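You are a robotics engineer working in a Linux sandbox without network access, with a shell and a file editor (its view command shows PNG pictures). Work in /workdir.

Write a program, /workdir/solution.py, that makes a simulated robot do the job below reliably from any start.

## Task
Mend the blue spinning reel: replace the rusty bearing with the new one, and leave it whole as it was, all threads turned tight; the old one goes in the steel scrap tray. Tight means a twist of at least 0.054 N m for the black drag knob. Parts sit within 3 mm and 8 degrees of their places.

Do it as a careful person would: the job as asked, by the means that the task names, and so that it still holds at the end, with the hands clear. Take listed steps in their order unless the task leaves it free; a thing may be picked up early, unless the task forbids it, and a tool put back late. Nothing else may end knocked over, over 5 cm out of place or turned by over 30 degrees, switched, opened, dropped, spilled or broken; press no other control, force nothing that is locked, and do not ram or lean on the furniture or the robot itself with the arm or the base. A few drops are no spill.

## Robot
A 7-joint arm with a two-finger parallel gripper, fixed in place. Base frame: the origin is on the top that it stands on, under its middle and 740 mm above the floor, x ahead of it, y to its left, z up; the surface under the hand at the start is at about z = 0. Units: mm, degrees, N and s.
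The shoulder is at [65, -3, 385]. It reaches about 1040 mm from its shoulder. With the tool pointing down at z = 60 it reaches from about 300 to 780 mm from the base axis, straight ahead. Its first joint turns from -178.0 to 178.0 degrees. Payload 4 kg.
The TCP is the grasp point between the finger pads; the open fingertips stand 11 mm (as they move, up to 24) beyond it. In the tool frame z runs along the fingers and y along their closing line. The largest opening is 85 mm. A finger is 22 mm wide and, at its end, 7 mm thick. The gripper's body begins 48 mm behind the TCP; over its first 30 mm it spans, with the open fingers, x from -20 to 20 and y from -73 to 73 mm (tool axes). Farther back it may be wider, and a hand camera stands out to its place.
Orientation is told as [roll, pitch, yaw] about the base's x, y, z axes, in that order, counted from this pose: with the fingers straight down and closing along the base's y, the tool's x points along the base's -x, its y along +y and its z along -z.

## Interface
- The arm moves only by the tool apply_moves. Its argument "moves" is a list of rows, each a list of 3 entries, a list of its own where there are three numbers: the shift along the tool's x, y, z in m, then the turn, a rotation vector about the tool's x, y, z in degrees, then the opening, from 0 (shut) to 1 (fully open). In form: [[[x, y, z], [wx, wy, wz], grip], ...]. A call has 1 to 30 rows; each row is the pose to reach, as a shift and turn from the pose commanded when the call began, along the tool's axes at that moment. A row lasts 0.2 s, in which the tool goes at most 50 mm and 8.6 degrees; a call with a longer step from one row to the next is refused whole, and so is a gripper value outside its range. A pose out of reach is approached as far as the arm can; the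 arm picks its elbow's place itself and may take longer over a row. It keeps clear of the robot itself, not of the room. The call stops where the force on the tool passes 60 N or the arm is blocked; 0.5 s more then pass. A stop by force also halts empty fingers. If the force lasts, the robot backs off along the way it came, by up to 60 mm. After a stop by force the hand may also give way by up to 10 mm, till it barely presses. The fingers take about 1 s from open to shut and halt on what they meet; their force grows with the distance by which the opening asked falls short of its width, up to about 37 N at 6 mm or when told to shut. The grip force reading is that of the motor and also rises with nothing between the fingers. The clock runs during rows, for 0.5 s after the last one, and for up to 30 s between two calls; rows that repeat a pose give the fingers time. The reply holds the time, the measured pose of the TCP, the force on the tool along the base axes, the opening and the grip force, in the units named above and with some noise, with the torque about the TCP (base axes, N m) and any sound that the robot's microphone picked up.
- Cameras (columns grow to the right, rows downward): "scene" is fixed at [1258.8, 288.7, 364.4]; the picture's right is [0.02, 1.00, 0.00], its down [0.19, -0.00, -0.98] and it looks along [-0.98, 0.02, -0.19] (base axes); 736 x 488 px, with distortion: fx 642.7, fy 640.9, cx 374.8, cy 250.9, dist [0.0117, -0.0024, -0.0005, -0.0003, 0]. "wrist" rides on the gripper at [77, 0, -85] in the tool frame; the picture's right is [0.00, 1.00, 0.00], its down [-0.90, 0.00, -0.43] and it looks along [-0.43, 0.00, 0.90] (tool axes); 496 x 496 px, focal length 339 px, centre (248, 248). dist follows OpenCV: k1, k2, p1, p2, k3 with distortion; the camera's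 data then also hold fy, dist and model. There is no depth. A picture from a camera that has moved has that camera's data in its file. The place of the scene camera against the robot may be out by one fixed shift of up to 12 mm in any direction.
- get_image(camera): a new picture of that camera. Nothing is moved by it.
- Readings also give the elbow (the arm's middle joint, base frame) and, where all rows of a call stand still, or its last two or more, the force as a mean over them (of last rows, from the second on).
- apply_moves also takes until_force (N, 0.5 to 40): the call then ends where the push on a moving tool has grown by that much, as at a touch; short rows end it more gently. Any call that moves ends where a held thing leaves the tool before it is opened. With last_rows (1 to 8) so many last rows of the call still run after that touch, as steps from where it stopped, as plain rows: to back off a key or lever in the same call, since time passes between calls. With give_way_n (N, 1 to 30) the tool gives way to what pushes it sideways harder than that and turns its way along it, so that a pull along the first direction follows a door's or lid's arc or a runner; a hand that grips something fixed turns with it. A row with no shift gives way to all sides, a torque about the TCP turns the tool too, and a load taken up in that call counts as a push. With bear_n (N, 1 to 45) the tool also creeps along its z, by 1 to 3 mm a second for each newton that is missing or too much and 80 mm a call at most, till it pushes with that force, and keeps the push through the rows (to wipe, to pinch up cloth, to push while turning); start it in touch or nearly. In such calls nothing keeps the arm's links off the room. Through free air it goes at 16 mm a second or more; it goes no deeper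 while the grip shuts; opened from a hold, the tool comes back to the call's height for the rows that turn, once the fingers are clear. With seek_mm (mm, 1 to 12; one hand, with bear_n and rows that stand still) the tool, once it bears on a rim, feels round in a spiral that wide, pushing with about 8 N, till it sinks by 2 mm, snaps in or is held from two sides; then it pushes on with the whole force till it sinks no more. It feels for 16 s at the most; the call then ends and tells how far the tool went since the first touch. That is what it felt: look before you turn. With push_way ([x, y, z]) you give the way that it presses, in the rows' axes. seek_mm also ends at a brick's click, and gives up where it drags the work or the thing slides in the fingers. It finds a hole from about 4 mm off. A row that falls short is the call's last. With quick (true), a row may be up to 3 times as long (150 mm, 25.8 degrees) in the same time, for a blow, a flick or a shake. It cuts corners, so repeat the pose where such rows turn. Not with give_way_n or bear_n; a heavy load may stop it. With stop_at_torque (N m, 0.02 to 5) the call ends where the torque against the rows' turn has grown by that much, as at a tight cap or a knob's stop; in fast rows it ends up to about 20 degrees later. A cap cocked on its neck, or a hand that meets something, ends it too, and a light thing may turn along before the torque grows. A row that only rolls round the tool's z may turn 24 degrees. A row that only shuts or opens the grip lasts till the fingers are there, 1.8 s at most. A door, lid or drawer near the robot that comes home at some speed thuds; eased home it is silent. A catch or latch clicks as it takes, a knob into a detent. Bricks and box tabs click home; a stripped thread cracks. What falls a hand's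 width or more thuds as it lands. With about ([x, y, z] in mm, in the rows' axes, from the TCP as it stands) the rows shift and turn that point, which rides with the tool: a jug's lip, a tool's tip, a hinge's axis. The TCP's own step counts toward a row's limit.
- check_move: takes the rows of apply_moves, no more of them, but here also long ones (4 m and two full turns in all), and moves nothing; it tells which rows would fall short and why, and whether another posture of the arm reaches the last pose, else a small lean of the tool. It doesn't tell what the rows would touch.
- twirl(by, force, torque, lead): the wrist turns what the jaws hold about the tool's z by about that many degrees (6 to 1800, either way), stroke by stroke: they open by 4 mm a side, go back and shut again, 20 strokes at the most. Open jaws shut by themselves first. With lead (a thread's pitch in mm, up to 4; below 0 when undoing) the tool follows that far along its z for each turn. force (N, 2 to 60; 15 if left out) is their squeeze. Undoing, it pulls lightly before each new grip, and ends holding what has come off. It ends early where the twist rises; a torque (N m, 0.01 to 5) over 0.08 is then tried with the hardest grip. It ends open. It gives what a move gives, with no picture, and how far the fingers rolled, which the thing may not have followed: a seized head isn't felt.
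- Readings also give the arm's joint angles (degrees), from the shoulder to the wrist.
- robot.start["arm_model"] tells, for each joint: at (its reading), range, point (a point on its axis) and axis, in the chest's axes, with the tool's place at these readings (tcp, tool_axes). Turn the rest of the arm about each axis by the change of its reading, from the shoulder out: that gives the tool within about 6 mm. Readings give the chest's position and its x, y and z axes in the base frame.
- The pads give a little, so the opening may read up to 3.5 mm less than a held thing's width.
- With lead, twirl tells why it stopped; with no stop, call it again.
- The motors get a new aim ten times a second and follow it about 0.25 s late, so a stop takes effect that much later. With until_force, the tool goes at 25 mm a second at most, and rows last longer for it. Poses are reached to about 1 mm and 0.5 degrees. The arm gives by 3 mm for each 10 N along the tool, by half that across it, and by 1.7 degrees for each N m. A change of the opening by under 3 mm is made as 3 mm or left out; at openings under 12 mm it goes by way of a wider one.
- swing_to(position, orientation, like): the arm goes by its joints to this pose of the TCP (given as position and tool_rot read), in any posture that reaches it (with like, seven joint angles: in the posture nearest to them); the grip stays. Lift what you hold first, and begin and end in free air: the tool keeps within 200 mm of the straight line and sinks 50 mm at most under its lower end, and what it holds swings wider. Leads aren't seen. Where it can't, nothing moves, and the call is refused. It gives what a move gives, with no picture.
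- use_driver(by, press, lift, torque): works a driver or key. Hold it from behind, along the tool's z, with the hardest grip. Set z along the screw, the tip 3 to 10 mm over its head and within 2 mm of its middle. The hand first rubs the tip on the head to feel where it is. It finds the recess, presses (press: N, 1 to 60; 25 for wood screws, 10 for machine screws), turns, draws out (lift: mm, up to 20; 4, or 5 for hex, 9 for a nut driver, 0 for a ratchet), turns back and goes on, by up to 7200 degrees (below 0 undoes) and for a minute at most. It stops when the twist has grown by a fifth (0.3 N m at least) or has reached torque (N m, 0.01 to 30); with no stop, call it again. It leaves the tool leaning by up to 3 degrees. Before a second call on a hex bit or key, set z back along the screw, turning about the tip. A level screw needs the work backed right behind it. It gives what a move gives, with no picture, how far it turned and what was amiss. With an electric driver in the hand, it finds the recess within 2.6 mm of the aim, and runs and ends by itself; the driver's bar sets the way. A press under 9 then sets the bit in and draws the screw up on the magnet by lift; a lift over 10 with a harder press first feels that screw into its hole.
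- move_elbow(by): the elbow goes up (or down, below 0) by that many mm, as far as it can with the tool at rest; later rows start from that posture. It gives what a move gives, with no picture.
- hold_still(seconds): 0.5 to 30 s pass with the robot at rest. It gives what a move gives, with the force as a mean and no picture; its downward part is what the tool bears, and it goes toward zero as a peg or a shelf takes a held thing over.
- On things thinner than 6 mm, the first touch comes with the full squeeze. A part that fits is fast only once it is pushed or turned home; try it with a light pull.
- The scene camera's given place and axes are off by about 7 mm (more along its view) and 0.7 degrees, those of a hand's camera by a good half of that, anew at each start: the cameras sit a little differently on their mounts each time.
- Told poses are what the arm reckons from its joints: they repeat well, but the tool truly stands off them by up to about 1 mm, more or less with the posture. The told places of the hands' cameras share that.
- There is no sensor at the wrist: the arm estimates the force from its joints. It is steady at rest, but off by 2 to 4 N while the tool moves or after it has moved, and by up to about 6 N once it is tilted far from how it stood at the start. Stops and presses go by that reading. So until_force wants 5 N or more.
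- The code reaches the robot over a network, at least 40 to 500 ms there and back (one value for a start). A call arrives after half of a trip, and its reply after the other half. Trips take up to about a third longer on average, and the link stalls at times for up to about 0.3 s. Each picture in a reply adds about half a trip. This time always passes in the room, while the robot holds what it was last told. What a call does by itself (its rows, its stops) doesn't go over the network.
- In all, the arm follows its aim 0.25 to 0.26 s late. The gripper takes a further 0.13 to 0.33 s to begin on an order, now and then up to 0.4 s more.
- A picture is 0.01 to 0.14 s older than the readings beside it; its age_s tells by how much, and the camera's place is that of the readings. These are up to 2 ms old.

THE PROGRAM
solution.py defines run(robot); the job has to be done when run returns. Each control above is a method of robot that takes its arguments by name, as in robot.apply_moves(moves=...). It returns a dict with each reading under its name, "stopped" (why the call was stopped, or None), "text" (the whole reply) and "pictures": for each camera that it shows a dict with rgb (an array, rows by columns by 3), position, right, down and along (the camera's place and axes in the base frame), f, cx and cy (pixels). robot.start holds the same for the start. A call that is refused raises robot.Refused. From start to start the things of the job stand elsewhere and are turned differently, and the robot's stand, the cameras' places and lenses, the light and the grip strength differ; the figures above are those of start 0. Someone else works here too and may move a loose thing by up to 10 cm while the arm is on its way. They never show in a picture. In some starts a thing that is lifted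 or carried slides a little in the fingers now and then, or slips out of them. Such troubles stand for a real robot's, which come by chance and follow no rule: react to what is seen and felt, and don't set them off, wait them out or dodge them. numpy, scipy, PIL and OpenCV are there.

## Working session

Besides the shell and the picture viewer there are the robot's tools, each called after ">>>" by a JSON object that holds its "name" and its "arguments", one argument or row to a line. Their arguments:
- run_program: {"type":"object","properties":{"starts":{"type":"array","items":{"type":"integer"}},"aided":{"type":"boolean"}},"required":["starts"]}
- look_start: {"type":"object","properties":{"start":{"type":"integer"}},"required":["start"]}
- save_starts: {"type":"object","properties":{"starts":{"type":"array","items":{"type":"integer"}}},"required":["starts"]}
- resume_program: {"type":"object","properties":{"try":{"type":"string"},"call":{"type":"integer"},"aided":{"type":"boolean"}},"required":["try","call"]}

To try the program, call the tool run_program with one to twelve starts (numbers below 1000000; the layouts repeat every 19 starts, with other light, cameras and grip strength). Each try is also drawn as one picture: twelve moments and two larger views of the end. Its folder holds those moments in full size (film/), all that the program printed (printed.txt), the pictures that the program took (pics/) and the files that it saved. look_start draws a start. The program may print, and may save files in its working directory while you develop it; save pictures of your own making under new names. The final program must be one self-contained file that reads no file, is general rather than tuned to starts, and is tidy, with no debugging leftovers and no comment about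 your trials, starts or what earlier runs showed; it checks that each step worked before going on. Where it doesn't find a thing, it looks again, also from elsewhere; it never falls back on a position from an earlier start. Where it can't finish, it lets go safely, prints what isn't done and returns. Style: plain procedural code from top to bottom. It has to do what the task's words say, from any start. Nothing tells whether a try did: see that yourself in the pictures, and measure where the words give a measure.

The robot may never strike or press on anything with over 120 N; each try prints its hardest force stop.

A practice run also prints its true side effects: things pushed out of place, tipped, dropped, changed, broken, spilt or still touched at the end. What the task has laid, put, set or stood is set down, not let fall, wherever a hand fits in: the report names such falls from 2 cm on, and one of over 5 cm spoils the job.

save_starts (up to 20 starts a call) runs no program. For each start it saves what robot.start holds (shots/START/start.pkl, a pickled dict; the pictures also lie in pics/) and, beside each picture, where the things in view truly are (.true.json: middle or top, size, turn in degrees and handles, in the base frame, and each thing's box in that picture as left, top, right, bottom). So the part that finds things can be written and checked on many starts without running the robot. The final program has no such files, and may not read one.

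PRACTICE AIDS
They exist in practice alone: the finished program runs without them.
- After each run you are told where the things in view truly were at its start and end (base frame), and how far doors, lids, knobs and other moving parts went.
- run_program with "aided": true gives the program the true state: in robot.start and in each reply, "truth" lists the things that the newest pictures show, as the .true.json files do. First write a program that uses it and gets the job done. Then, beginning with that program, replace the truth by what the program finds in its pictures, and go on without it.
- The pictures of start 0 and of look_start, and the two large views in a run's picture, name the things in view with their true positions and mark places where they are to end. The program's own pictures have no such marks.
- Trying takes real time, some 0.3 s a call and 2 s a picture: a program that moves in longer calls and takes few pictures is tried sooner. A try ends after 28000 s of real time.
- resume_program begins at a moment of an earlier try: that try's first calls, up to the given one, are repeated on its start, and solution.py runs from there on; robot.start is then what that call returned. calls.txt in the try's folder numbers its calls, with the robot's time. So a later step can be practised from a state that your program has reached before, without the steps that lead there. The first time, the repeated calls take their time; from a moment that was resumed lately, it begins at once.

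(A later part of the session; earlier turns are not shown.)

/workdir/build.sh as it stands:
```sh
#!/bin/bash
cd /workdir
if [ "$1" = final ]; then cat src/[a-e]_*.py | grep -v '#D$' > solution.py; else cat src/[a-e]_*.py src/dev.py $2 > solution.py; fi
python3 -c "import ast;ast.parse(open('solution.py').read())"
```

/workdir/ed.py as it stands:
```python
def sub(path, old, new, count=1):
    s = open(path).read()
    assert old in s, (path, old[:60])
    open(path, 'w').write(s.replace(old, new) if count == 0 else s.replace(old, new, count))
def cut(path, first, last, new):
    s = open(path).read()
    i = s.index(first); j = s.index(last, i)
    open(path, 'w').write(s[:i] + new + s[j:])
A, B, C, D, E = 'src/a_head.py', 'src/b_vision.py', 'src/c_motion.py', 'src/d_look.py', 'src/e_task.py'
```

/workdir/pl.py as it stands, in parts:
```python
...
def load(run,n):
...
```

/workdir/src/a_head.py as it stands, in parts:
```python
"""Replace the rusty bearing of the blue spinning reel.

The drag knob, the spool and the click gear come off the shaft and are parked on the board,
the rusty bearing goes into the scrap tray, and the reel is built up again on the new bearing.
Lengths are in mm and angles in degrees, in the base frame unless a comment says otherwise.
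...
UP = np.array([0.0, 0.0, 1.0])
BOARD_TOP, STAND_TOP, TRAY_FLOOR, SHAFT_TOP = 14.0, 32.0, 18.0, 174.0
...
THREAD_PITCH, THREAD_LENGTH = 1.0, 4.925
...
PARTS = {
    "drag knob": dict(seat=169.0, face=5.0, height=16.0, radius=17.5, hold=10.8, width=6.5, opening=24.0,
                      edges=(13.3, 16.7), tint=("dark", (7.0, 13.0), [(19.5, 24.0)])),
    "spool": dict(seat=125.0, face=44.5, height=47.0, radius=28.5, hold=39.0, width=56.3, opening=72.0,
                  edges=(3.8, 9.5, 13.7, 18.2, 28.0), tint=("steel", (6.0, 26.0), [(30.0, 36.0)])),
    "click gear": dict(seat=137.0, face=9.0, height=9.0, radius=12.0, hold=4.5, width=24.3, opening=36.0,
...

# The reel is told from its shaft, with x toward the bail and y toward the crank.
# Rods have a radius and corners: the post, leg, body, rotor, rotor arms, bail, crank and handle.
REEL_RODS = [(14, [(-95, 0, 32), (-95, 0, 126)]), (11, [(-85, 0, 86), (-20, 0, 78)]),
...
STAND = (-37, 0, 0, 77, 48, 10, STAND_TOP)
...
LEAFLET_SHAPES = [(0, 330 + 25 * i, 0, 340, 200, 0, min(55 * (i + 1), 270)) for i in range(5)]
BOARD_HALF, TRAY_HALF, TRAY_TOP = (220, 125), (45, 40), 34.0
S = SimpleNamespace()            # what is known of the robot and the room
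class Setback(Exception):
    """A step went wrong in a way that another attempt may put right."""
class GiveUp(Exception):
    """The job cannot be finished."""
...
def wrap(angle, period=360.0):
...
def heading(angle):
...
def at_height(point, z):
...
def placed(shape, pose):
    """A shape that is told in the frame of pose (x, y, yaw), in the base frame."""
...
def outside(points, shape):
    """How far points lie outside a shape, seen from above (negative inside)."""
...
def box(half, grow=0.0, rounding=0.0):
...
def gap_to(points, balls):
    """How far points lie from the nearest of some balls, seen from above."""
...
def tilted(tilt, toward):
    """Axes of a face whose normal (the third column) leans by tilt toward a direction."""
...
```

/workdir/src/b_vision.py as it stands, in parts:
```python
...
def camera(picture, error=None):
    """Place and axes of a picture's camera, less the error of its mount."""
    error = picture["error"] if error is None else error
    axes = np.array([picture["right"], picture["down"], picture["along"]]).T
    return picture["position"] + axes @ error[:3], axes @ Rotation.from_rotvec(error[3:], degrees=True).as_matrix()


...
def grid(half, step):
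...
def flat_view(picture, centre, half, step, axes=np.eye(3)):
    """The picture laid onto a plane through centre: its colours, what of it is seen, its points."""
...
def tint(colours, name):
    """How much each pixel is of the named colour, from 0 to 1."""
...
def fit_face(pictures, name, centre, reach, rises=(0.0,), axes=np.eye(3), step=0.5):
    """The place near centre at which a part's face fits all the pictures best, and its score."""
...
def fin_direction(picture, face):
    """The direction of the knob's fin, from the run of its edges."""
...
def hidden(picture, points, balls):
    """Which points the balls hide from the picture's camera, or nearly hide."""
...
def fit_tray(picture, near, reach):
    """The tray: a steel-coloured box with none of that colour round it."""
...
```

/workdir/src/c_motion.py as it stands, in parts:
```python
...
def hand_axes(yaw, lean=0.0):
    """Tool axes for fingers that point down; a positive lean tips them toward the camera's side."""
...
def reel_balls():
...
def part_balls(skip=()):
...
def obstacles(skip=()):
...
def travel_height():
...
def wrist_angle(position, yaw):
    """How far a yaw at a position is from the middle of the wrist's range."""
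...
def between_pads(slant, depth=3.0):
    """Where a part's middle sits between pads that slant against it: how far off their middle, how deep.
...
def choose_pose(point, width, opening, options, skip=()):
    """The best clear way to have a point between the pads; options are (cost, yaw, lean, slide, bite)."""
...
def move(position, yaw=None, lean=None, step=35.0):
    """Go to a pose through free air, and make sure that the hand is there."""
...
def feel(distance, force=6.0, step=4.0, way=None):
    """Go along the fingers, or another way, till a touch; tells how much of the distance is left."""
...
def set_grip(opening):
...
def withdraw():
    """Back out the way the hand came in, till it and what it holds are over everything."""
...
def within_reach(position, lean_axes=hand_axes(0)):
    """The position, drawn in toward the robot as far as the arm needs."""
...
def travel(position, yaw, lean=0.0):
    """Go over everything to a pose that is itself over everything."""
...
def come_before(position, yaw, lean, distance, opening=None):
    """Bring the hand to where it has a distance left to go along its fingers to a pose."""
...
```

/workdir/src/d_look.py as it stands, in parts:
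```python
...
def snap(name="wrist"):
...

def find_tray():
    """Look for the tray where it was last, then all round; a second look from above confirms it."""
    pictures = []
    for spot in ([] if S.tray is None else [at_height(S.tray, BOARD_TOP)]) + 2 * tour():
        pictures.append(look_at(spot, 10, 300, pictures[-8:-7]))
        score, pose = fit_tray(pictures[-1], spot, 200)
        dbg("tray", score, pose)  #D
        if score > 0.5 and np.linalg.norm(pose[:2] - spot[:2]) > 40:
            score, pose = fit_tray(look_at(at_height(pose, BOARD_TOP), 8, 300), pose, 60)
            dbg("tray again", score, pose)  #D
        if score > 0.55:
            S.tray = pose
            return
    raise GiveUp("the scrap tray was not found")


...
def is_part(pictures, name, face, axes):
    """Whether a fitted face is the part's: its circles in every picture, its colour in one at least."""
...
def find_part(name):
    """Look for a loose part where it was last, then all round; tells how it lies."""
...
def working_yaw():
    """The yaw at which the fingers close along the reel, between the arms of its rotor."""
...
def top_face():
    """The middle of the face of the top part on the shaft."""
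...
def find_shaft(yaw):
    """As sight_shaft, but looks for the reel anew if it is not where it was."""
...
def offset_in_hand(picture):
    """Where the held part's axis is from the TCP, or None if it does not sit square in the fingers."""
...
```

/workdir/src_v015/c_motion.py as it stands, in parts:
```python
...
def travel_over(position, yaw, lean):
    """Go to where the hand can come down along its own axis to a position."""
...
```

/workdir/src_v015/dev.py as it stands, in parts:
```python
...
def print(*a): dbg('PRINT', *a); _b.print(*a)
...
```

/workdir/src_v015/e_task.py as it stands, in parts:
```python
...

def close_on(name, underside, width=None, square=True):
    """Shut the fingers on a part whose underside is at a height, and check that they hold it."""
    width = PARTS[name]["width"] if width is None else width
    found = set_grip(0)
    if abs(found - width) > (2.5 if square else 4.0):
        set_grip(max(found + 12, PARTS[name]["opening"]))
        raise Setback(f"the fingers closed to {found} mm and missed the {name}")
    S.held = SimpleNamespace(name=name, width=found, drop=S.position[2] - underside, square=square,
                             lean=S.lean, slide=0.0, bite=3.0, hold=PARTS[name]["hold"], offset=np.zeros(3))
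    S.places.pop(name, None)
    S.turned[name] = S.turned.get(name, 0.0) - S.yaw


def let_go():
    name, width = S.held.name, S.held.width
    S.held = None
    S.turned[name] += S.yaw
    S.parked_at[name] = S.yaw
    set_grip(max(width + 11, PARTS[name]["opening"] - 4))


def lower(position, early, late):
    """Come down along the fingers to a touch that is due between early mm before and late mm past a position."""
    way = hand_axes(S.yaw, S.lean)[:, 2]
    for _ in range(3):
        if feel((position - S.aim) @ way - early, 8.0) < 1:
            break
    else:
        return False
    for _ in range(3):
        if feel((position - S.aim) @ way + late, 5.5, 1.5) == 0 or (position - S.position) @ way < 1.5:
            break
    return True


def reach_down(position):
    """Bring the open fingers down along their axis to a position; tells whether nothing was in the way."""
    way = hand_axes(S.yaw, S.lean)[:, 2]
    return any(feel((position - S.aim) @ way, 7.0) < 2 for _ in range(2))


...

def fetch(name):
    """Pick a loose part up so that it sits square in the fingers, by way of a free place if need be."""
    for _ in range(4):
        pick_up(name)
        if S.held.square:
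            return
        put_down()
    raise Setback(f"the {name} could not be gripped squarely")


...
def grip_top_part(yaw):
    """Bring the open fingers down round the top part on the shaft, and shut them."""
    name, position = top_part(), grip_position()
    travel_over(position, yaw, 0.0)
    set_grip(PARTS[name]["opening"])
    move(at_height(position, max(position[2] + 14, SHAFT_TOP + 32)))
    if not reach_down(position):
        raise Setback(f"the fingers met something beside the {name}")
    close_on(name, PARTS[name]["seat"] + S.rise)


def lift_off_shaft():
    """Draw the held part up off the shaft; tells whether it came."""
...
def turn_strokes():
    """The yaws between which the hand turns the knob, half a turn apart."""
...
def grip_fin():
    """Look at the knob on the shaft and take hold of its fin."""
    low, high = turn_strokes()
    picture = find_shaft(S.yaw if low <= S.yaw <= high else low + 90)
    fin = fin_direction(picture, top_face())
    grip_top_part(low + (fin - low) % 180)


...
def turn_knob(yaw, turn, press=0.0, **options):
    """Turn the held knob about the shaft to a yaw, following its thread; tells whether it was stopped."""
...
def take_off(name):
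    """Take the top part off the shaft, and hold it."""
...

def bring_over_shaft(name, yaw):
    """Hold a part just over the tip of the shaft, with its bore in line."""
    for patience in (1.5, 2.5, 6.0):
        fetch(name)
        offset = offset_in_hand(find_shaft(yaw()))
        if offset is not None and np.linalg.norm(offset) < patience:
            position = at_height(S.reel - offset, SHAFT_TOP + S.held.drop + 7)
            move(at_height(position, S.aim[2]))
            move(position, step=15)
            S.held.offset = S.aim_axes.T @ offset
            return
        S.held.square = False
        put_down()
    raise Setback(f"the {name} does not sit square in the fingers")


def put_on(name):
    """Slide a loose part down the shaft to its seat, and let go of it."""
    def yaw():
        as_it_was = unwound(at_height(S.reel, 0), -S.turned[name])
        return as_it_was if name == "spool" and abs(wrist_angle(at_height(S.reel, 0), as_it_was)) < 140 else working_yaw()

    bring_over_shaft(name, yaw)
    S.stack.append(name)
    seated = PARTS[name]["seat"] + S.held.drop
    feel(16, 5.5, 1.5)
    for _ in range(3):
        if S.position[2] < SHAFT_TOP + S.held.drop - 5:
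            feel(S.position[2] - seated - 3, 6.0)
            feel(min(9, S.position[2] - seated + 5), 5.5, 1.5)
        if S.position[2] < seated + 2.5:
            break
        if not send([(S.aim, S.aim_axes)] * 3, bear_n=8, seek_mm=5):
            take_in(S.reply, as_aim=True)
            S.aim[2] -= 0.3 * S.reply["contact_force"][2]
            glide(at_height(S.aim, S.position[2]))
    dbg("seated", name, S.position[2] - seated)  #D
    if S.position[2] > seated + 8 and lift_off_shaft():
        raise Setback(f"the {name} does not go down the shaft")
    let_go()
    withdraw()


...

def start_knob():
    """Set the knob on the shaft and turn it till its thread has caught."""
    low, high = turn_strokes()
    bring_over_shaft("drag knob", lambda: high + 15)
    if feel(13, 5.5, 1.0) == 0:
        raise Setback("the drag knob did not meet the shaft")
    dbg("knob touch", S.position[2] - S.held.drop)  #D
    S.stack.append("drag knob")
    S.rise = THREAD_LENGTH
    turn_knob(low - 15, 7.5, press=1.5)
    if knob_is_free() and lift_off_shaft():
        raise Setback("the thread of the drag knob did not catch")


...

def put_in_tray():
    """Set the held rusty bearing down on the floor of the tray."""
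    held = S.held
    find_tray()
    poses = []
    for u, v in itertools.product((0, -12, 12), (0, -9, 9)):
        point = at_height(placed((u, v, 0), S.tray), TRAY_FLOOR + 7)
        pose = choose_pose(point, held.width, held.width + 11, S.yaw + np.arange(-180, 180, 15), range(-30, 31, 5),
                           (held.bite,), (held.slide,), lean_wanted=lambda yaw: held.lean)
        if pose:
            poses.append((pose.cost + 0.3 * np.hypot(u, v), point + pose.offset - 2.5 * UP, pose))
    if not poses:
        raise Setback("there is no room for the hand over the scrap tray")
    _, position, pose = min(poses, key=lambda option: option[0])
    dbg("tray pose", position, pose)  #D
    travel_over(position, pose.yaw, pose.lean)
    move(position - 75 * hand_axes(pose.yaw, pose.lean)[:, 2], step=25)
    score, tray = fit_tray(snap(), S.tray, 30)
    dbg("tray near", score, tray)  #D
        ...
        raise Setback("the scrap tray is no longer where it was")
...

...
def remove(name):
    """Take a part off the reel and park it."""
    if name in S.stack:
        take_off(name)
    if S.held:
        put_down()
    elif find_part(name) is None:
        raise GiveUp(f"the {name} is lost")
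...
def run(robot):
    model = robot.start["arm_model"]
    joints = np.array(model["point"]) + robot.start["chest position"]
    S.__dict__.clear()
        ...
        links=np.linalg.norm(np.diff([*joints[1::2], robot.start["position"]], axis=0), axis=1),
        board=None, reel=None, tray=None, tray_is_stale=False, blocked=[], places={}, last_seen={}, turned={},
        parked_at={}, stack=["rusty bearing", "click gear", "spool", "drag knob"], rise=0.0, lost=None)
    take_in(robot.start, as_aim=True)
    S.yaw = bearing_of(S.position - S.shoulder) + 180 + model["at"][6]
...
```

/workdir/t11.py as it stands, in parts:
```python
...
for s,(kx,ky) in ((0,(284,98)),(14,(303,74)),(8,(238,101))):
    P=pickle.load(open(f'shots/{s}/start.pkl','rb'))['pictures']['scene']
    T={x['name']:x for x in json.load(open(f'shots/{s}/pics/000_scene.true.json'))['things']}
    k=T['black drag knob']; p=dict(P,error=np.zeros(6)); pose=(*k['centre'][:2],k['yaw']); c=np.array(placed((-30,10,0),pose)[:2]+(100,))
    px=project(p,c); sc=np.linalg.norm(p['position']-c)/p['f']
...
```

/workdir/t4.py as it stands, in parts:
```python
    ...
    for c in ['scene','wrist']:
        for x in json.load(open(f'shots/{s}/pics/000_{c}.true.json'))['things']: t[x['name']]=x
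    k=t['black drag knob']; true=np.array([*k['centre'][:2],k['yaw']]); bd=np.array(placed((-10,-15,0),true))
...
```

```bash
cd /workdir && cat > e1.py <<'EOF'
from ed import *
cut(E, "def close_on(", "def fetch(", '''def close_on(name, underside, width=None, square=True):
    """Shut the fingers on a part whose underside is at a height, and check that they hold it."""
    width = PARTS[name]["width"] if width is None else width
    found = set_grip(0)
    if abs(found - width) > (2.5 if square else 4.0):
        set_grip(max(found + 12, PARTS[name]["opening"]))
        raise Setback(f"the fingers closed to {found} mm and missed the {name}")
    S.held = SimpleNamespace(name=name, width=found, drop=S.position[2] - underside, square=square,
                             lean=0.0, slide=0.0, bite=3.0, hold=PARTS[name]["hold"], offset=np.zeros(3))
    S.places.pop(name, None)


def let_go():
    name, width = S.held.name, S.held.width
    S.held = None
    S.parked_at[name] = S.yaw
    set_grip(max(width + 11, PARTS[name]["opening"] - 4))


def reach_for(position, force=7.0, tries=2):
    """Go straight to a position by feel; tells whether nothing was in the way."""
    for _ in range(tries):
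        distance = np.linalg.norm(position - S.aim)
        if distance < 1 or feel(distance, force, way=(position - S.aim) / distance) < 1.5:
            return True
    return False


def lower(position, early, late):
    """Come down to a touch that is due between early mm over and late mm under a position."""
    if not reach_for(position + early * UP, 8.0, 3):
        return False
    for _ in range(3):
        if feel(S.aim[2] - position[2] + late, 5.5, 1.5, -UP) == 0 or S.position[2] < position[2] + 1.5:
            break
    return True


def grip_options(name, lie, yaws):
    """The ways to have a loose part between the pads, each with its cost; a square grip is the cheapest."""
    options = []
    for yaw, lean, depth in itertools.product(yaws, np.arange(-60, 61, 7.5), (3.0, 1.5)):
        slant = lean - slope_along(lie, yaw)
        cost = 45 * bool(lie.tilt or lean or depth < 3) + 0.4 * abs(slant) + 10 * (3 - depth)
        if name != "drag knob":                              # as it was set down, so that it goes back as it was
            cost += 38 * (abs(wrap(yaw - S.parked_at.get(name, yaw))) > 1)
        cost += sum(max(0, 60 - 2 * np.hypot(wrap(yaw - a), lean - b)) for a, b in S.failed_grips)
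        if abs(slope_along(lie, yaw + 90)) < 6:
            options.append((cost, yaw, lean, *between_pads(slant, depth)))
    return options


def slope_along(lie, yaw):
    """The lean of a hand at a yaw that stands square to a part's face."""
    return lie.tilt * np.cos(np.radians(yaw - lie.toward))


def plan_grip(name, lie):
    """A hand pose to take a loose part; it is a square one, if there is room for that."""
    part = PARTS[name]
    all_round = (lie.toward if lie.tilt else S.parked_at.get(name, 0.0)) + np.arange(0, 360, 10)
    holds = [(0, all_round, part["hold"], part["width"], part["opening"])]
    if name == "drag knob":                                  # by its fin, or else by its rim
        fin = fin_direction(lie.pictures[-1], lie.face)
        holds = [(0, (fin, fin + 180), *holds[0][2:]), (70, all_round, *KNOB_RIM)]
    grips = []
    for extra, yaws, hold, width, opening in holds:
        if not grips or grips[0].cost > extra:
            point = lie.face + (hold - part["face"]) * lie.axes[:, 2]
            grip = choose_pose(point, width, opening, grip_options(name, lie, yaws), (name,))
            if grip:
                vars(grip).update(cost=grip.cost + extra, hold=hold, width=width, opening=opening,
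                                  square=not (extra or lie.tilt or grip.lean) and grip.bite == 3)
                grips.append(grip)
    if not grips:
        raise Setback(f"there is no room to grip the {name}")
    return min(grips, key=lambda grip: grip.cost)


def pick_up(name):
    """Find a loose part and take hold of it; it may not sit square in the fingers."""
    part = PARTS[name]
    lie = find_part(name)
    if lie is None:
        raise GiveUp(f"the {name} was not found")
    grip = plan_grip(name, lie)
    dbg("grasp", name, grip)  #D
    way = hand_axes(grip.yaw, grip.lean)[:, 2]
    face, to_grip = lie.face, (grip.hold - part["face"]) * lie.axes[:, 2] + grip.offset
    come_before(face + to_grip, grip.yaw, grip.lean, 55, grip.opening)

    picture = snap()
    sight = (camera(picture)[0] - face) / math.dist(camera(picture)[0], face)
    if sight @ lie.axes[:, 2] > 0.7 and not hidden(picture, face, reel_balls() + (0, 0, 0, 5)):
        _, face = fit_face([picture], name, face, 5, axes=lie.axes)
        if not is_part([picture, lie.pictures[-1]], name, face, lie.axes):
            raise Setback(f"the {name} is no longer where it was")
        if name == "drag knob" and grip.square:
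            move(S.aim, S.yaw + wrap(fin_direction(picture, face) - S.yaw, 180))
    move(face + to_grip - (50 if grip.lean else 35) * way)
    S.failed_grips.append((grip.yaw, grip.lean))
    if not reach_for(face + to_grip):
        S.tray_is_stale = True
        raise Setback(f"the fingers met something beside the {name}")
    close_on(name, face[2] - part["face"], grip.width, grip.square)
    vars(S.held).update(lean=grip.lean - slope_along(lie, grip.yaw), slide=grip.slide, bite=grip.bite, hold=grip.hold)
    if not grip.lean:
        move(S.aim + 25 * UP, step=8)
    elif not (reach_for(S.aim + 2 * UP) and reach_for(S.aim - 50 * way, 9.0)):
        let_go()
        raise Setback(f"the {name} caught on something")
    S.failed_grips.clear()


def free_spot():
    """A place on the board for the held part, near the shaft and apart from other things, with a hand pose."""
    held, part = S.held, PARTS[S.held.name]
    offsets = grid(220, 10).reshape(-1, 2)
    spots = at_height(S.board, BOARD_TOP) + offsets @ (heading(S.board[2]), heading(S.board[2] + 90))
    spots = spots[outside(spots, placed(box(BOARD_HALF), S.board)) < -part["radius"] - 6]
    cost = np.linalg.norm(spots[:, :2] - S.reel[:2], axis=1)
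    cost += 60 * (outside(spots, placed(LEAFLET_SHAPES[0], S.reel)) < 75)
    apart = 46 if held.name == "spool" else 30
    gaps = [(gap_to(spots, [ball]), max(apart, ball[3] + 3)) for ball in part_balls()]
    gaps += [(gap_to(spots, reel_balls()), 14 if held.square else 50), (outside(spots, placed(STAND, S.reel)), 14),
             (outside(spots, placed(box(TRAY_HALF), S.tray)), apart)]
    for gap, wanted in gaps:
        cost += 5 * np.maximum(wanted + part["radius"] - gap, 0) + 1e4 * (gap < part["radius"] + 6)

    yaws = S.yaw + np.arange(-180, 180, 15)
    square_grips = [(0, yaw, 0.0, 0.0, 3.0) for yaw in yaws]
    leans = [held.lean - np.clip(held.lean, -less, less) for less in (0, 10, 20)]
    own_grips = [(abs(lean - held.lean), yaw, lean, held.slide, held.bite) for yaw in yaws for lean in set(leans)]
    best = None
    for index in np.argsort(cost)[:150]:
        if cost[index] > 1e4 or (best and cost[index] > best[0]):
            break
        pose = choose_pose(spots[index] + part["hold"] * UP, part["width"], part["opening"], square_grips)
        if pose is None or pose.room < 6:                    # it could not be picked up squarely from there
            continue
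        point = spots[index] + held.hold * UP
        if not held.square:
            pose = choose_pose(point + 3 * UP, held.width, held.width + 12, own_grips)
        if pose and (not best or cost[index] + 3 * pose.cost < best[0]):
            best = (cost[index] + 3 * pose.cost, spots[index], point + pose.offset, pose)
    if best is None:
        raise GiveUp(f"there is no room on the board for the {held.name}")
    return best[1:]


def put_down():
    """Set the held part down on a free place of the board."""
    name, radius = S.held.name, PARTS[S.held.name]["radius"]
    for _ in range(6):
        spot, position, pose = free_spot()
        dbg("spot", name, spot, pose)  #D
        travel(within_reach(at_height(spot + 30 * heading(pose.yaw) * (name == "spool"), travel_height())), pose.yaw)
        picture = snap()
        colours, seen, points = flat_view(picture, spot, radius + 20, 1.0)
        seen &= (outside(points, (*spot[:2], 0, 0, 0, radius + 14)) < 0) & ~hidden(picture, points, obstacles())
        seen &= (outside(points, placed(box(BOARD_HALF), S.board)) < -7) & (outside(points, placed(STAND, S.reel)) > 8)
        taken = (tint(colours, "mat") < 0.2) & seen & (colours.min(axis=-1) > 0)
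        dbg("  taken", taken.sum(), seen.sum())  #D
        if taken.sum() < 50:
            early = 7 if S.held.square else 14
            come_before(position + early * UP, pose.yaw, pose.lean, 45)
            if lower(position, early, 8):
                let_go()
                S.places[name] = S.last_seen[name] = spot
                withdraw()
                return
        S.blocked.append((*spot[:2], BOARD_TOP + 15, radius + 10))
        S.tray_is_stale = True
    raise Setback(f"no free place was found for the {name}")


''')
sub(E, '''    travel_over(position, yaw, 0.0)
    set_grip(PARTS[name]["opening"])
    move(at_height(position, max(position[2] + 14, SHAFT_TOP + 32)))
    if not reach_down(position):''', '''    come_before(position, yaw, 0.0, max(14, SHAFT_TOP + 32 - position[2]), PARTS[name]["opening"])
    if not reach_for(position):''')
sub(E, '''    fin = fin_direction(picture, top_face())
''', '''    fin = fin_direction(picture, top_face())
    S.first_fin = fin if S.first_fin is None else S.first_fin
''')
cut(E, "def bring_over_shaft(", "    seated = PARTS", '''def bring_over_shaft(name, yaw):
    """Hold a part just over the tip of the shaft, with its bore in line."""
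    for patience in (1.5, 2.5, 6.0):
        find_shaft(yaw)
        fetch(name)
        travel(at_height(S.reel, travel_height()), yaw)
        offset = offset_in_hand(snap())
        if offset is not None and np.linalg.norm(offset) < patience:
            position = at_height(S.reel - offset, SHAFT_TOP + S.held.drop + 7)
            move(at_height(position, S.aim[2]))
            move(position, step=15)
            S.held.offset = S.aim_axes.T @ offset
            return
        S.held.square = False
        put_down()
    raise Setback(f"the {name} does not sit square in the fingers")


def put_on(name):
    """Slide a loose part down the shaft to its seat, and let go of it."""
    bring_over_shaft(name, working_yaw())
    S.stack.append(name)
''')
sub(E, '''    if S.position[2] > seated + 8 and lift_off_shaft():
        raise Setback(f"the {name} does not go down the shaft")''', '''    if not seated - 4 < S.position[2] < seated + 8 and lift_off_shaft():
        raise Setback(f"the {name} does not come to rest on its seat")''')
cut(E, "def start_knob(", "    if feel(13", '''def start_knob():
    """Set the knob on the shaft, so that its fin will end as it was, and turn it till its thread has caught."""
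    low, _ = turn_strokes()
    bring_over_shaft("drag knob", low + 50 + (S.first_fin + 360 * THREAD_LENGTH / THREAD_PITCH - low - 50) % 180)
''')
sub(E, "turn_knob(low - 15, 7.5, press=1.5)", "turn_knob(max(low - 50, S.yaw - 200), 7.5, press=1.5)")
cut(E, "def put_in_tray(", "    score, tray = fit_tray(snap()", '''def put_in_tray():
    """Set the held rusty bearing down on the floor of the tray."""
    held, poses = S.held, []
    options = [(0.7 * abs(lean), yaw, lean, held.slide, held.bite)
               for yaw in S.yaw + np.arange(-180, 180, 15) for lean in range(-30, 31, 5)]
    for u, v in itertools.product((0, -12, 12), (0, -9, 9)):
        point = at_height(placed((u, v, 0), S.tray), TRAY_FLOOR + 7)
        pose = choose_pose(point, held.width, held.width + 11, options)
        if pose:
            poses.append((pose.cost + 0.3 * np.hypot(u, v), point + pose.offset - 2.5 * UP, pose))
    if not poses:
        raise Setback("there is no room for the hand over the scrap tray")
    _, position, pose = min(poses, key=lambda option: option[0])
    dbg("tray pose", position, pose)  #D
    come_before(position + 9 * UP, pose.yaw, pose.lean, 66)
''')
sub(E, '''    if name in S.stack:
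        take_off(name)
    if not S.held:
        pick_up(name)
    put_in_tray()''', '''    find_tray()
    if name in S.stack:
        take_off(name)
    if not S.held:
        fetch(name)
    put_in_tray()''')
sub(E, '''places={}, last_seen={}, turned={},
        parked_at={}, stack=["rusty bearing", "click gear", "spool", "drag knob"], rise=0.0, lost=None)''',
'''places={}, last_seen={},
        parked_at={}, failed_grips=[], entry=None, first_fin=None, lost=None, rise=0.0,
        stack=["rusty bearing", "click gear", "spool", "drag knob"])''')
sub(A, '''
# The reel is told from''', '''KNOB_RIM = (4.5, 35.0, 47.0)     # hold, width and opening for a grip on the knob's rim

# The reel is told from''')
EOF
python3 e1.py && ./build.sh && python3 lint.py
cat > t5.py <<'EOF'
import pickle, json, time, sys, glob
exec(''.join(open(f).read() for f in sorted(glob.glob('src/[a-e]_*.py'))))
def dbg(*a): pass
np.set_printoptions(suppress=True, precision=0, linewidth=160)
def setup(s):
    t = {}
    for c in ['scene', 'wrist']:
        for x in json.load(open(f'shots/{s}/pics/000_{c}.true.json'))['things']: t[x['name']] = x
    st = pickle.load(open(f'shots/{s}/start.pkl', 'rb'))
    model = st['arm_model']; joints = np.array(model['point']) + st['chest position']
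    k = t['black drag knob']; reel = np.array([*k['centre'][:2], k['yaw']], float)
    T = t['scrap']
    S.__dict__.clear()
    S.__dict__.update(held=None, shoulder=at_height(joints[0], joints[1][2]), links=np.linalg.norm(np.diff([*joints[1::2], st["position"]], axis=0), axis=1), reel=reel, board=np.array(placed((-10, -15, 0), reel)),
        tray=np.array([*T['top'][:2], T['yaw']], float), blocked=[], places={}, parked_at={}, yaw=0., stack=[], rise=0, failed_grips=[])
    return t
def P(p): return None if p is None else 'y%d l%d s%d b%.1f r%.0f' % (wrap(p.yaw - S.reel[2]), p.lean, p.slide, p.bite, p.room)
def uv(p): return '(%d,%d)' % ((p[:2] - S.reel[:2]) @ heading(S.reel[2])[:2], (p[:2] - S.reel[:2]) @ heading(S.reel[2] + 90)[:2])
def hold(name, **k):
    S.held = SimpleNamespace(name=name, width=PARTS[name]['width'], square=True, lean=0, slide=0, bite=3, hold=PARTS[name]['hold']); vars(S.held).update(k)
if __name__ == '__main__':
  for s in [int(a) for a in sys.argv[1:]] or range(19):
    t = setup(s); t0 = time.time(); b = t['new bearing']
    c = np.array(b['centre'], float); tilt = b['tilt']
    S.places['new bearing'] = c - 4.5 * UP
    out = ['%2d' % s, 'reach %d' % np.linalg.norm(S.reel[:2] - S.shoulder[:2]), 'wrist %d' % wrist_angle(at_height(S.reel, 0), working_yaw())]
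    for name in ('drag knob', 'spool', 'click gear'):
        S.yaw = working_yaw() if name != 'drag knob' else turn_strokes()[1]
        hold(name); spot, pos, pose = free_spot(); S.places[name] = spot; S.parked_at[name] = pose.yaw
        out.append(name[-4:] + uv(spot) + P(pose))
    hold('rusty bearing'); poses = []
    options = [(0.7 * abs(lean), yaw, lean, 0, 3) for yaw in S.yaw + np.arange(-180, 180, 15) for lean in range(-30, 31, 5)]
    for u, v in itertools.product((0, -12, 12), (0, -9, 9)):
        point = at_height(placed((u, v, 0), S.tray), TRAY_FLOOR + 7)
        pose = choose_pose(point, 20, 31, options)
        if pose: poses.append((pose.cost + 0.3 * np.hypot(u, v), pose))
    out.append('tray' + uv(S.tray) + str(P(min(poses, key=lambda o: o[0])[1]) if poses else None))
    S.held = None
    toward = 0
    if tilt > 5:
        d = c[:2] - S.board[:2]; toward = min([S.board[2] + 90 * i for i in range(4)], key=lambda a: -(d @ heading(a)[:2] - BOARD_HALF[int(round((a - S.board[2]) / 90)) % 2]))
    ax = tilted(tilt if tilt > 5 else 0, toward)
    face = c + 4.5 * ax[:, 2]
    if tilt <= 5: face[2] = 23 if c[2] > 12 else 9
    lie = SimpleNamespace(face=face, tilt=tilt if tilt > 5 else 0, toward=toward, axes=ax)
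    try:
        g = plan_grip('new bearing', lie); out.append('NEW' + uv(c) + 'z%d ' % c[2] + P(g) + (' sq' if g.square else ' NONSQ'))
        del S.places['new bearing']
        if not g.square:
            S.yaw = g.yaw; hold('new bearing', square=False, lean=g.lean - slope_along(lie, g.yaw), slide=g.slide, bite=g.bite)
            spot, pos, pose = free_spot(); out.append('-> ' + uv(spot) + P(pose) + ' held lean %d' % S.held.lean)
    except (Setback, GiveUp) as e: out.append('NEW' + uv(c) + repr(e))
    S.held = None
    for name in ('click gear', 'spool'):
        lie = SimpleNamespace(face=S.places[name] + PARTS[name]['face'] * UP, tilt=0, toward=0, axes=np.eye(3))
        g = plan_grip(name, lie); out.append('%d%s' % (wrap(g.yaw - S.parked_at[name]), '' if g.square else 'NONSQ')); del S.places[name]
    print(' | '.join(out), '%.1fs' % (time.time() - t0))
EOF
python3 t5.py
```

```text
unused local rise fit_face
unused local corners tray_balls
unused local z tray_balls
unused local top choose_pose
unused local true misses
unused local leans free_spot
unused local z turn_knob
unused local shaft turn_knob
unused local high tighten_knob
unused local __init__ _Wrap
unused local __getattr__ _Wrap
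unused local std call
unused []
S attrs not initialised ['__dict__', 'aim', 'aim_axes', 'axes', 'lean', 'position', 'reply']
long lines [1463, 1465, 1475, 1476, 1478]
 0 | reach 468 | wrist -87 | knob(-50,-105)y-167 l0 s0 b3.0 r16 | pool(49,-105)y75 l0 s0 b3.0 r17 | gear(129,55)y75 l0 s0 b3.0 r16 | tray(202,-32)y150 l0 s0 b3.0 r10 | NEW(115,0)z18 y-145 l0 s0 b3.0 r5 sq | 0 | 0 2.0s
 1 | reach 564 | wrist 49 | knob(-59,-95)y85 l0 s0 b3.0 r18 | pool(110,55)y165 l0 s0 b3.0 r15 | gear(90,-84)y90 l0 s0 b3.0 r16 | tray(207,-67)y15 l0 s0 b3.0 r10 | NEW(83,-137)z18 y90 l0 s0 b3.0 r29 sq | 0 | 0 2.8s
 2 | reach 568 | wrist -55 | knob(39,-114)y145 l0 s0 b3.0 r16 | pool(-130,-104)y90 l0 s0 b3.0 r44 | gear(109,-94)y90 l0 s0 b3.0 r20 | tray(127,-4)y135 l0 s0 b3.0 r8 | NEW(-38,-94)z18 y15 l0 s0 b3.0 r5 sq | 0 | 0 1.2s
 3 | reach 568 | wrist -55 | knob(-50,-104)y-169 l0 s0 b3.0 r19 | pool(119,-4)y135 l0 s0 b3.0 r14 | gear(-120,-84)y90 l0 s0 b3.0 r15 | tray(61,-149)y90 l0 s0 b3.0 r9 | NEW(177,-89)z18 y145 l7 s-1 b1.8 r26 NONSQ | -> (-160,-34)y160 l7 s-1 b1.8 r15 held lean 7 | 0 | 0 2.2s
 4 | reach 498 | wrist -56 | knob(-50,-104)y-168 l0 s0 b3.0 r17 | pool(-170,15)y120 l0 s0 b3.0 r16 | gear(99,-74)y105 l0 s0 b3.0 r15 | tray(176,1)y90 l0 s0 b3.0 r10 | NEW(70,-126)z18 y85 l0 s0 b3.0 r29 sq | 0 | 0 2.0s
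 5 | reach 479 | wrist -69 | knob(-50,-105)y-170 l0 s0 b3.0 r19 | pool(50,-105)y105 l0 s0 b3.0 r15 | gear(-120,-85)y90 l0 s0 b3.0 r15 | tray(150,20)y90 l0 s0 b3.0 r10 | NEW(196,-122)z18 y90 l0 s0 b3.0 r50 sq | 0 | 0 1.6s
 6 | reach 483 | wrist -75 | knob(-30,-114)y-164 l0 s0 b3.0 r17 | pool(79,-84)y90 l0 s0 b3.0 r15 | gear(-90,-84)y90 l0 s0 b3.0 r14 | tray(196,-134)y150 l0 s0 b3.0 r10 | NEW(159,-41)z18 y175 l0 s0 b3.0 r15 sq | 0 | 0 2.6s
 7 | reach 568 | wrist -55 | knob(-50,-104)y-169 l0 s0 b3.0 r19 | pool(-170,15)y120 l0 s0 b3.0 r16 | gear(19,-114)y60 l0 s0 b3.0 r12 | tray(137,7)y45 l0 s0 b3.0 r10 | NEW(79,-118)z18 y85 l0 s0 b3.0 r17 sq | 0 | 0 1.5s
 8 | reach 563 | wrist 49 | knob(-60,-95)y85 l0 s0 b3.0 r18 | pool(49,-105)y75 l0 s0 b3.0 r17 | gear(130,-65)y60 l0 s0 b3.0 r16 | tray(150,19)y90 l0 s0 b3.0 r10 | NEW(203,-59)z18 y90 l0 s0 b3.0 r24 sq | 0 | 0 1.5s
 9 | reach 540 | wrist -59 | knob(-60,-104)y179 l0 s0 b3.0 r20 | pool(89,-84)y90 l0 s0 b3.0 r18 | gear(129,15)y150 l0 s0 b3.0 r17 | tray(211,-96)y15 l-10 s0 b3.0 r10 | NEW(6,-88)z18 y65 l-22 s7 b1.9 r11 NONSQ | -> (0,-114)y35 l-22 s7 b1.9 r17 held lean -22 | 0 | 0 2.3s
10 | reach 564 | wrist 49 | knob(-59,-95)y85 l0 s0 b3.0 r18 | pool(80,-84)y90 l0 s0 b3.0 r15 | gear(-130,-85)y90 l0 s0 b3.0 r19 | tray(135,23)y60 l0 s0 b3.0 r9 | NEW(187,-107)z18 y90 l0 s0 b3.0 r24 sq | 0 | 0 1.9s
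11 | reach 568 | wrist -55 | knob(-50,-104)y-169 l0 s0 b3.0 r19 | pool(-170,-14)y60 l0 s0 b3.0 r16 | gear(39,-114)y105 l0 s0 b3.0 r15 | tray(128,12)y-150 l0 s0 b3.0 r9 | NEW(114,-101)z18 y85 l0 s0 b3.0 r31 sq | 0 | 0 1.8s
12 | reach 517 | wrist -64 | knob(-20,-114)y-160 l0 s0 b3.0 r15 | pool(-120,-104)y90 l0 s0 b3.0 r42 | gear(99,-74)y105 l0 s0 b3.0 r16 | tray(144,-152)y105 l0 s0 b3.0 r10 | NEW(125,33)z18 y155 l0 s0 b3.0 r15 sq | 0 | 0 2.3s
13 | reach 563 | wrist 49 | knob(-59,-95)y85 l0 s0 b3.0 r18 | pool(30,-105)y135 l0 s0 b3.0 r14 | gear(-130,-85)y90 l0 s0 b3.0 r19 | tray(129,-18)y120 l0 s0 b3.0 r8 | NEW(120,-148)z11 y90 l-15 s-8 b2.0 r25 NONSQ | -> (120,-104)y-60 l37 s-8 b2.0 r17 held lean 37 | 0 | 0 4.8s
14 | reach 489 | wrist -48 | knob(-50,-104)y-176 l0 s0 b3.0 r16 | pool(49,-104)y105 l0 s0 b3.0 r15 | gear(-120,-84)y90 l0 s0 b3.0 r15 | tray(149,19)y90 l0 s0 b3.0 r10 | NEW(164,-57)z18 y85 l0 s0 b3.0 r20 sq | 0 | 0 1.6s
15 | reach 540 | wrist -59 | knob(-30,-114)y-165 l0 s0 b3.0 r17 | pool(-130,-104)y90 l0 s0 b3.0 r42 | gear(109,-104)y120 l0 s0 b3.0 r16 | tray(153,-9)y105 l0 s0 b3.0 r10 | NEW(56,-89)z18 y105 l-15 s6 b1.8 r16 NONSQ | -> (39,-104)y105 l-15 s6 b1.8 r22 held lean -15 | 0 | 0 1.4s
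16 | reach 563 | wrist 49 | knob(-59,-95)y85 l0 s0 b3.0 r18 | pool(80,-84)y90 l0 s0 b3.0 r15 | gear(130,55)y75 l0 s0 b3.0 r16 | tray(207,-112)y60 l0 s0 b3.0 r10 | NEW(106,4)z18 y-170 l-15 s6 b1.8 r14 NONSQ | -> (150,-4)y-80 l-15 s6 b1.8 r15 held lean -15 | 0 | 0 2.8s
17 | reach 483 | wrist -75 | knob(-30,-114)y-164 l0 s0 b3.0 r17 | pool(69,-94)y120 l0 s0 b3.0 r16 | gear(-90,-84)y90 l0 s0 b3.0 r14 | tray(149,19)y90 l0 s0 b3.0 r11 | NEW(144,-164)z4 y85 l0 s0 b3.0 r16 sq | 0 | 0 1.6s
18 | reach 564 | wrist 49 | knob(-59,-95)y85 l0 s0 b3.0 r18 | pool(110,55)y165 l0 s0 b3.0 r15 | gear(120,-34)y120 l0 s0 b3.0 r15 | tray(42,-141)y105 l0 s0 b3.0 r10 | NEW(126,-168)z4 y130 l0 s0 b3.0 r2 sq | 0 | 0 2.0s
```

```bash
cd /workdir && cat > t12.py <<'EOF'
from t5 import *
from multiprocessing import Pool
fin_direction = None
def job(a):
    s, name, u, v = a
    import t5
    t = setup(s); S.tray = None
    p = at_height(placed((u, v, 0), S.reel), 0); r = PARTS[name]['radius']
    o = outside(p, placed(STAND, S.reel))
    if 0 <= o < r: return ' ~~ '
    p[2] = STAND_TOP if o < 0 else BOARD_TOP
    b = reel_balls(); 
    if (np.linalg.norm(b[:, :3] - (p + PARTS[name]['height'] / 2 * UP), axis=1) - b[:, 3]).min() < r * 0.8: return ' ## '
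    t5.fin_direction = lambda *a: 37.0 * u + 11 * v
    lie = SimpleNamespace(face=p + PARTS[name]['face'] * UP, tilt=0, toward=0, axes=np.eye(3), pictures=[0])
    S.yaw = working_yaw()
    try: g = plan_grip(name, lie)
    except Setback: return ' XX '
    return '  . ' if g.square else '%3d%s' % (g.lean, 'r' if g.width == 35 else ' ')
if __name__ == '__main__':
    s = int(sys.argv[1])
    for name in sys.argv[2:]:
        us = range(-140, 101, 15); vs = range(105, -106, -15)
        with Pool(8) as P_: R = P_.map(job, [(s, name, u, v) for v in vs for u in us])
        print(name); print('     ' + ''.join('%4d' % u for u in us))
        for i, v in enumerate(vs): print('%4d ' % v + ''.join(R[i * len(us):(i + 1) * len(us)]))
EOF
nproc; time python3 t12.py 8 "drag knob" "click gear" spool
```

```text
2
drag knob
     -140-125-110 -95 -80 -65 -50 -35 -20  -5  10  25  40  55  70  85 100
 105   0r  0r XX  XX  XX  XX  XX  XX  XX  XX  XX  XX  XX  60   0r  0r  0r
  90  15  22   0r XX  XX  XX  XX  XX  XX  XX  XX  XX  XX -45 -45   7r  0r
  75   .   0r ~~  ~~  ~~  ~~  ~~  ~~  ~~  ~~  ~~  ~~  ~~ -37 -22  22   0r
  60   .  ~~  ~~  ~~  ~~  ~~  ~~  ~~  ~~  ~~  ~~  ~~  ~~  ~~  30  22 -15r
  45  ~~  ~~  15r XX  XX  XX  XX  XX  XX  XX  XX -52  60  ~~ -37r-30r 22 
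  30  ~~  ~~  37r XX  XX  XX  XX  XX  XX  ##  ##  XX  37  ~~ -45r-30r 22 
  15  ~~  ~~  ##  ##  ##  XX  XX  XX  ##  ##  ##  ##  52r ~~ -45r-30r-22r
   0  ~~  ~~  ##  ##  ##  XX  XX  ##  ##  ##  ##  ## -45r ~~ -45r-30r-37 
 -15  ~~  ~~  ##  ##  ##  XX  XX  XX  ##  ##  ##  ## -45r ~~ -45r-37 -22 
 -30  ~~  ~~  -7r XX  XX  XX  XX  XX  XX  ##  ## -37r-37r ~~ -45r-30 -22 
 -45  ~~  ~~   0r  0r  0r -7r XX  XX  XX -30r-30r-37r-30r ~~ -30 -22 -15 
 -60   0r ~~  ~~  ~~  ~~  ~~  ~~  ~~  ~~  ~~  ~~  ~~  ~~  ~~ -30 -15   . 
 -75   0r  0r ~~  ~~  ~~  ~~  ~~  ~~  ~~  ~~  ~~  ~~  ~~ -22 -15 -15   . 
 -90   7r  .   .   .   .   .   .  -7  -7 -15 -15 -22 -22 -15   .   .   . 
-105 -15  -7   .   .   .   .   .   .  -7 -15 -15 -15   .   .   .   .   . 
click gear
     -140-125-110 -95 -80 -65 -50 -35 -20  -5  10  25  40  55  70  85 100
 105   .   .  XX  XX  XX  XX  XX  XX  XX  XX  XX  XX  XX   .   .   .   . 
  90   .   .   .  XX  XX  XX  XX  XX  XX  XX  XX  52 -45 -45 -45   7   . 
  75   .   .  XX  XX  XX  XX  XX  XX  XX  XX  XX  XX  XX  XX -45 -37   . 
  60   .  ~~  ~~  ~~  ~~  ~~  ~~  ~~  ~~  ~~  ~~  ~~  ~~  ~~ -37 -22 -15 
  45  -7  ~~  15  30  XX  XX  XX  XX  XX  XX  XX  60 -52  ~~ -37 -30 -22 
  30  XX  ~~  30  XX  XX  XX  XX  XX  XX  XX  XX  XX  52  ~~ -45 -30 -22 
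  15  XX  ~~  ##  ##  ##  XX  XX  XX  ##  ##  ##  XX  45  ~~ -45 -30 -22 
   0  XX  ~~  ##  ##  ##  XX  XX  XX  ##  ##  ##  XX -45  ~~ -45 -30 -22 
 -15  XX  ~~  ##  ##  ##  XX  XX  XX  ##  ##  ## -37 -37  ~~ -45 -30 -22 
 -30  XX  ~~  -7  XX  XX  XX  XX  XX  XX  XX -37 -37 -37  ~~ -45 -22 -15 
 -45   .  ~~   .   .   .  -7  XX  XX  XX -30 -30 -30 -30  ~~ -37 -22 -15 
 -60   .  ~~  ~~  ~~  ~~  ~~  ~~  ~~  ~~  ~~  ~~  ~~  ~~  ~~ -22 -15   . 
 -75   .   .   .   .   .   .  -7  -7  XX  XX  XX  XX  52 -22 -15   .   . 
 -90   7   .   .   .   .   .   .   . -22 -22 -22 -22 -15 -15   .   .   . 
-105   7   7   .   .   .   .   .   .   .   .   .   .   .   .   .   .   . 
spool
     -140-125-110 -95 -80 -65 -50 -35 -20  -5  10  25  40  55  70  85 100
 105   .   .   .   .   .   .   .   7  XX  XX  XX   7   7   7   .   .   . 
  90   .   .   .  15   .   .   7  15  XX  XX  XX   7   7   7   7   7   . 
  75  ~~  ~~  ~~  ~~  ~~  ~~  ~~  ~~  ~~  ~~  ~~  ~~  ~~  ~~  15   .   . 
  60  ~~  ~~  ~~  ~~  ~~  ~~  ~~  ~~  ~~  ~~  ~~  ~~  ~~  ~~  ~~   .   . 
  45  ~~  ~~   .   .  30  ##  ##  ##  ##  ##  ##  XX  37  ~~  ~~   .   . 
  30  ~~  ~~  ##  ##  ##  XX  ##  ##  ##  ##  ##  ## -60  ~~  ~~ -15   . 
  15  ~~  ~~  ##  ##  ##  ##  ##  ##  ##  ##  ##  ##  ##  ~~  ~~ -15   . 
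   0  ~~  ~~  ##  ##  ##  ##  ##  ##  ##  ##  ##  ##  ##  ~~  ~~ -15   . 
 -15  ~~  ~~  ##  ##  ##  ##  ##  ##  ##  ##  ##  ##  ##  ~~  ~~ -15   . 
 -30  ~~  ~~  ##  ##  ##  XX  XX  ##  ##  ##  ##  ## -45  ~~  ~~   .   . 
 -45  ~~  ~~   .   .   .  -7  XX  XX  XX  ##  ## -45 -37  ~~  ~~   .   . 
 -60  ~~  ~~  ~~  ~~  ~~  ~~  ~~  ~~  ~~  ~~  ~~  ~~  ~~  ~~  ~~   .   . 
 -75  ~~  ~~  ~~  ~~  ~~  ~~  ~~  ~~  ~~  ~~  ~~  ~~  ~~  ~~   .   .   . 
 -90   7   .   .   .   .   .   .   .   .   .   .   .   .   .   .   .   . 
-105   7   7   .   .   .   .   .   .   .   .   .   .   .   .   .   .   . 
real	0m32.569s
user	1m3.463s
sys	0m0.319s
```

```bash
cd /workdir && python3 -c "
import pickle
st=pickle.load(open('shots/8/start.pkl','rb')); print(st['arm_model']['range'], st['arm_model']['at'])"; grep -n "fingers\|PRINT\|^spot\|^grasp\|=====" runs/015_start8/log.txt | tail -30; grep -h "^   \." runs/015_start*/log.txt | sed 's/.*j \[//; s/\]//' | awk -F, '{if($3>m)m=$3; if($3<n)n=$3; if($2>a)a=$2; if($2<b)b=$2} END{print n,m,b,a}'
```

```text
[[-175.0, 175.0], [-126.0, 126.0], [-175.0, 175.0], [2.0, 145.0], [-175.0, 175.0], [-117.0, 117.0], [-175.0, 175.0]] [-4.64, 30.19, -42.13, 72.28, 19.78, 84.69, 144.71]
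1:===== find the reel, the tray and the new bearing
44:===== take off the drag knob
102:spot drag knob [531.01 469.61  14.  ] offset=[ 0.   0.  21.4] yaw=280.37 lean=0 slide=0 bite=3 room=15.77 cost=1.20
114:===== take off the spool
124:spot spool [421.01 469.61  14.  ] offset=[ 0.    0.   17.04] yaw=255.00 lean=0 slide=0 bite=3 room=19.71 cost=0.60
136:===== take off the click gear
146:spot click gear [591.01 459.61  14.  ] offset=[ 0.    0.   21.09] yaw=315.00 lean=0 slide=0 bite=3 room=18.48 cost=1.80
158:===== put the rusty bearing in the scrap tray
195:===== fit the new bearing
204:grasp new bearing offset=[ 0.   0.  21.4] yaw=270 lean=0 slide=0 bite=3 room=18.84 cost=0.00 hold=4.50 width=19.70 opening=32.00 square=True
237:===== fit the click gear
246:grasp click gear offset=[ 0.    0.   21.09] yaw=315.00 lean=0 slide=0 bite=3 room=20.69 cost=1.80 hold=4.50 width=24.30 opening=36.00 square=True
281:===== fit the spool
289:grasp spool offset=[ 0.    0.   17.04] yaw=254.60 lean=0 slide=0 bite=3 room=20.27 cost=0.18 hold=39.00 width=56.30 opening=72.00 square=True
326:===== screw the drag knob tight
335:grasp drag knob offset=[ 0.   0.  21.4] yaw=280.22 lean=0 slide=0 bite=3 room=16.38 cost=1.20 hold=10.80 width=6.50 opening=24.00 square=True
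351:PRINT the drag knob slipped out of the fingers; trying again
390:PRINT there is no room to grip the drag knob; trying again
405:PRINT there is no room to grip the drag knob; trying again
420:PRINT there is no room to grip the drag knob; trying again
435:PRINT there is no room to grip the drag knob; trying again
468:PRINT there is no room to grip the drag knob; trying again
488:PRINT there is no room to grip the drag knob; trying again
489:PRINT Stopped: too many attempts failed. Not done: screw the drag knob tight.
 -146  150  -62  90
```

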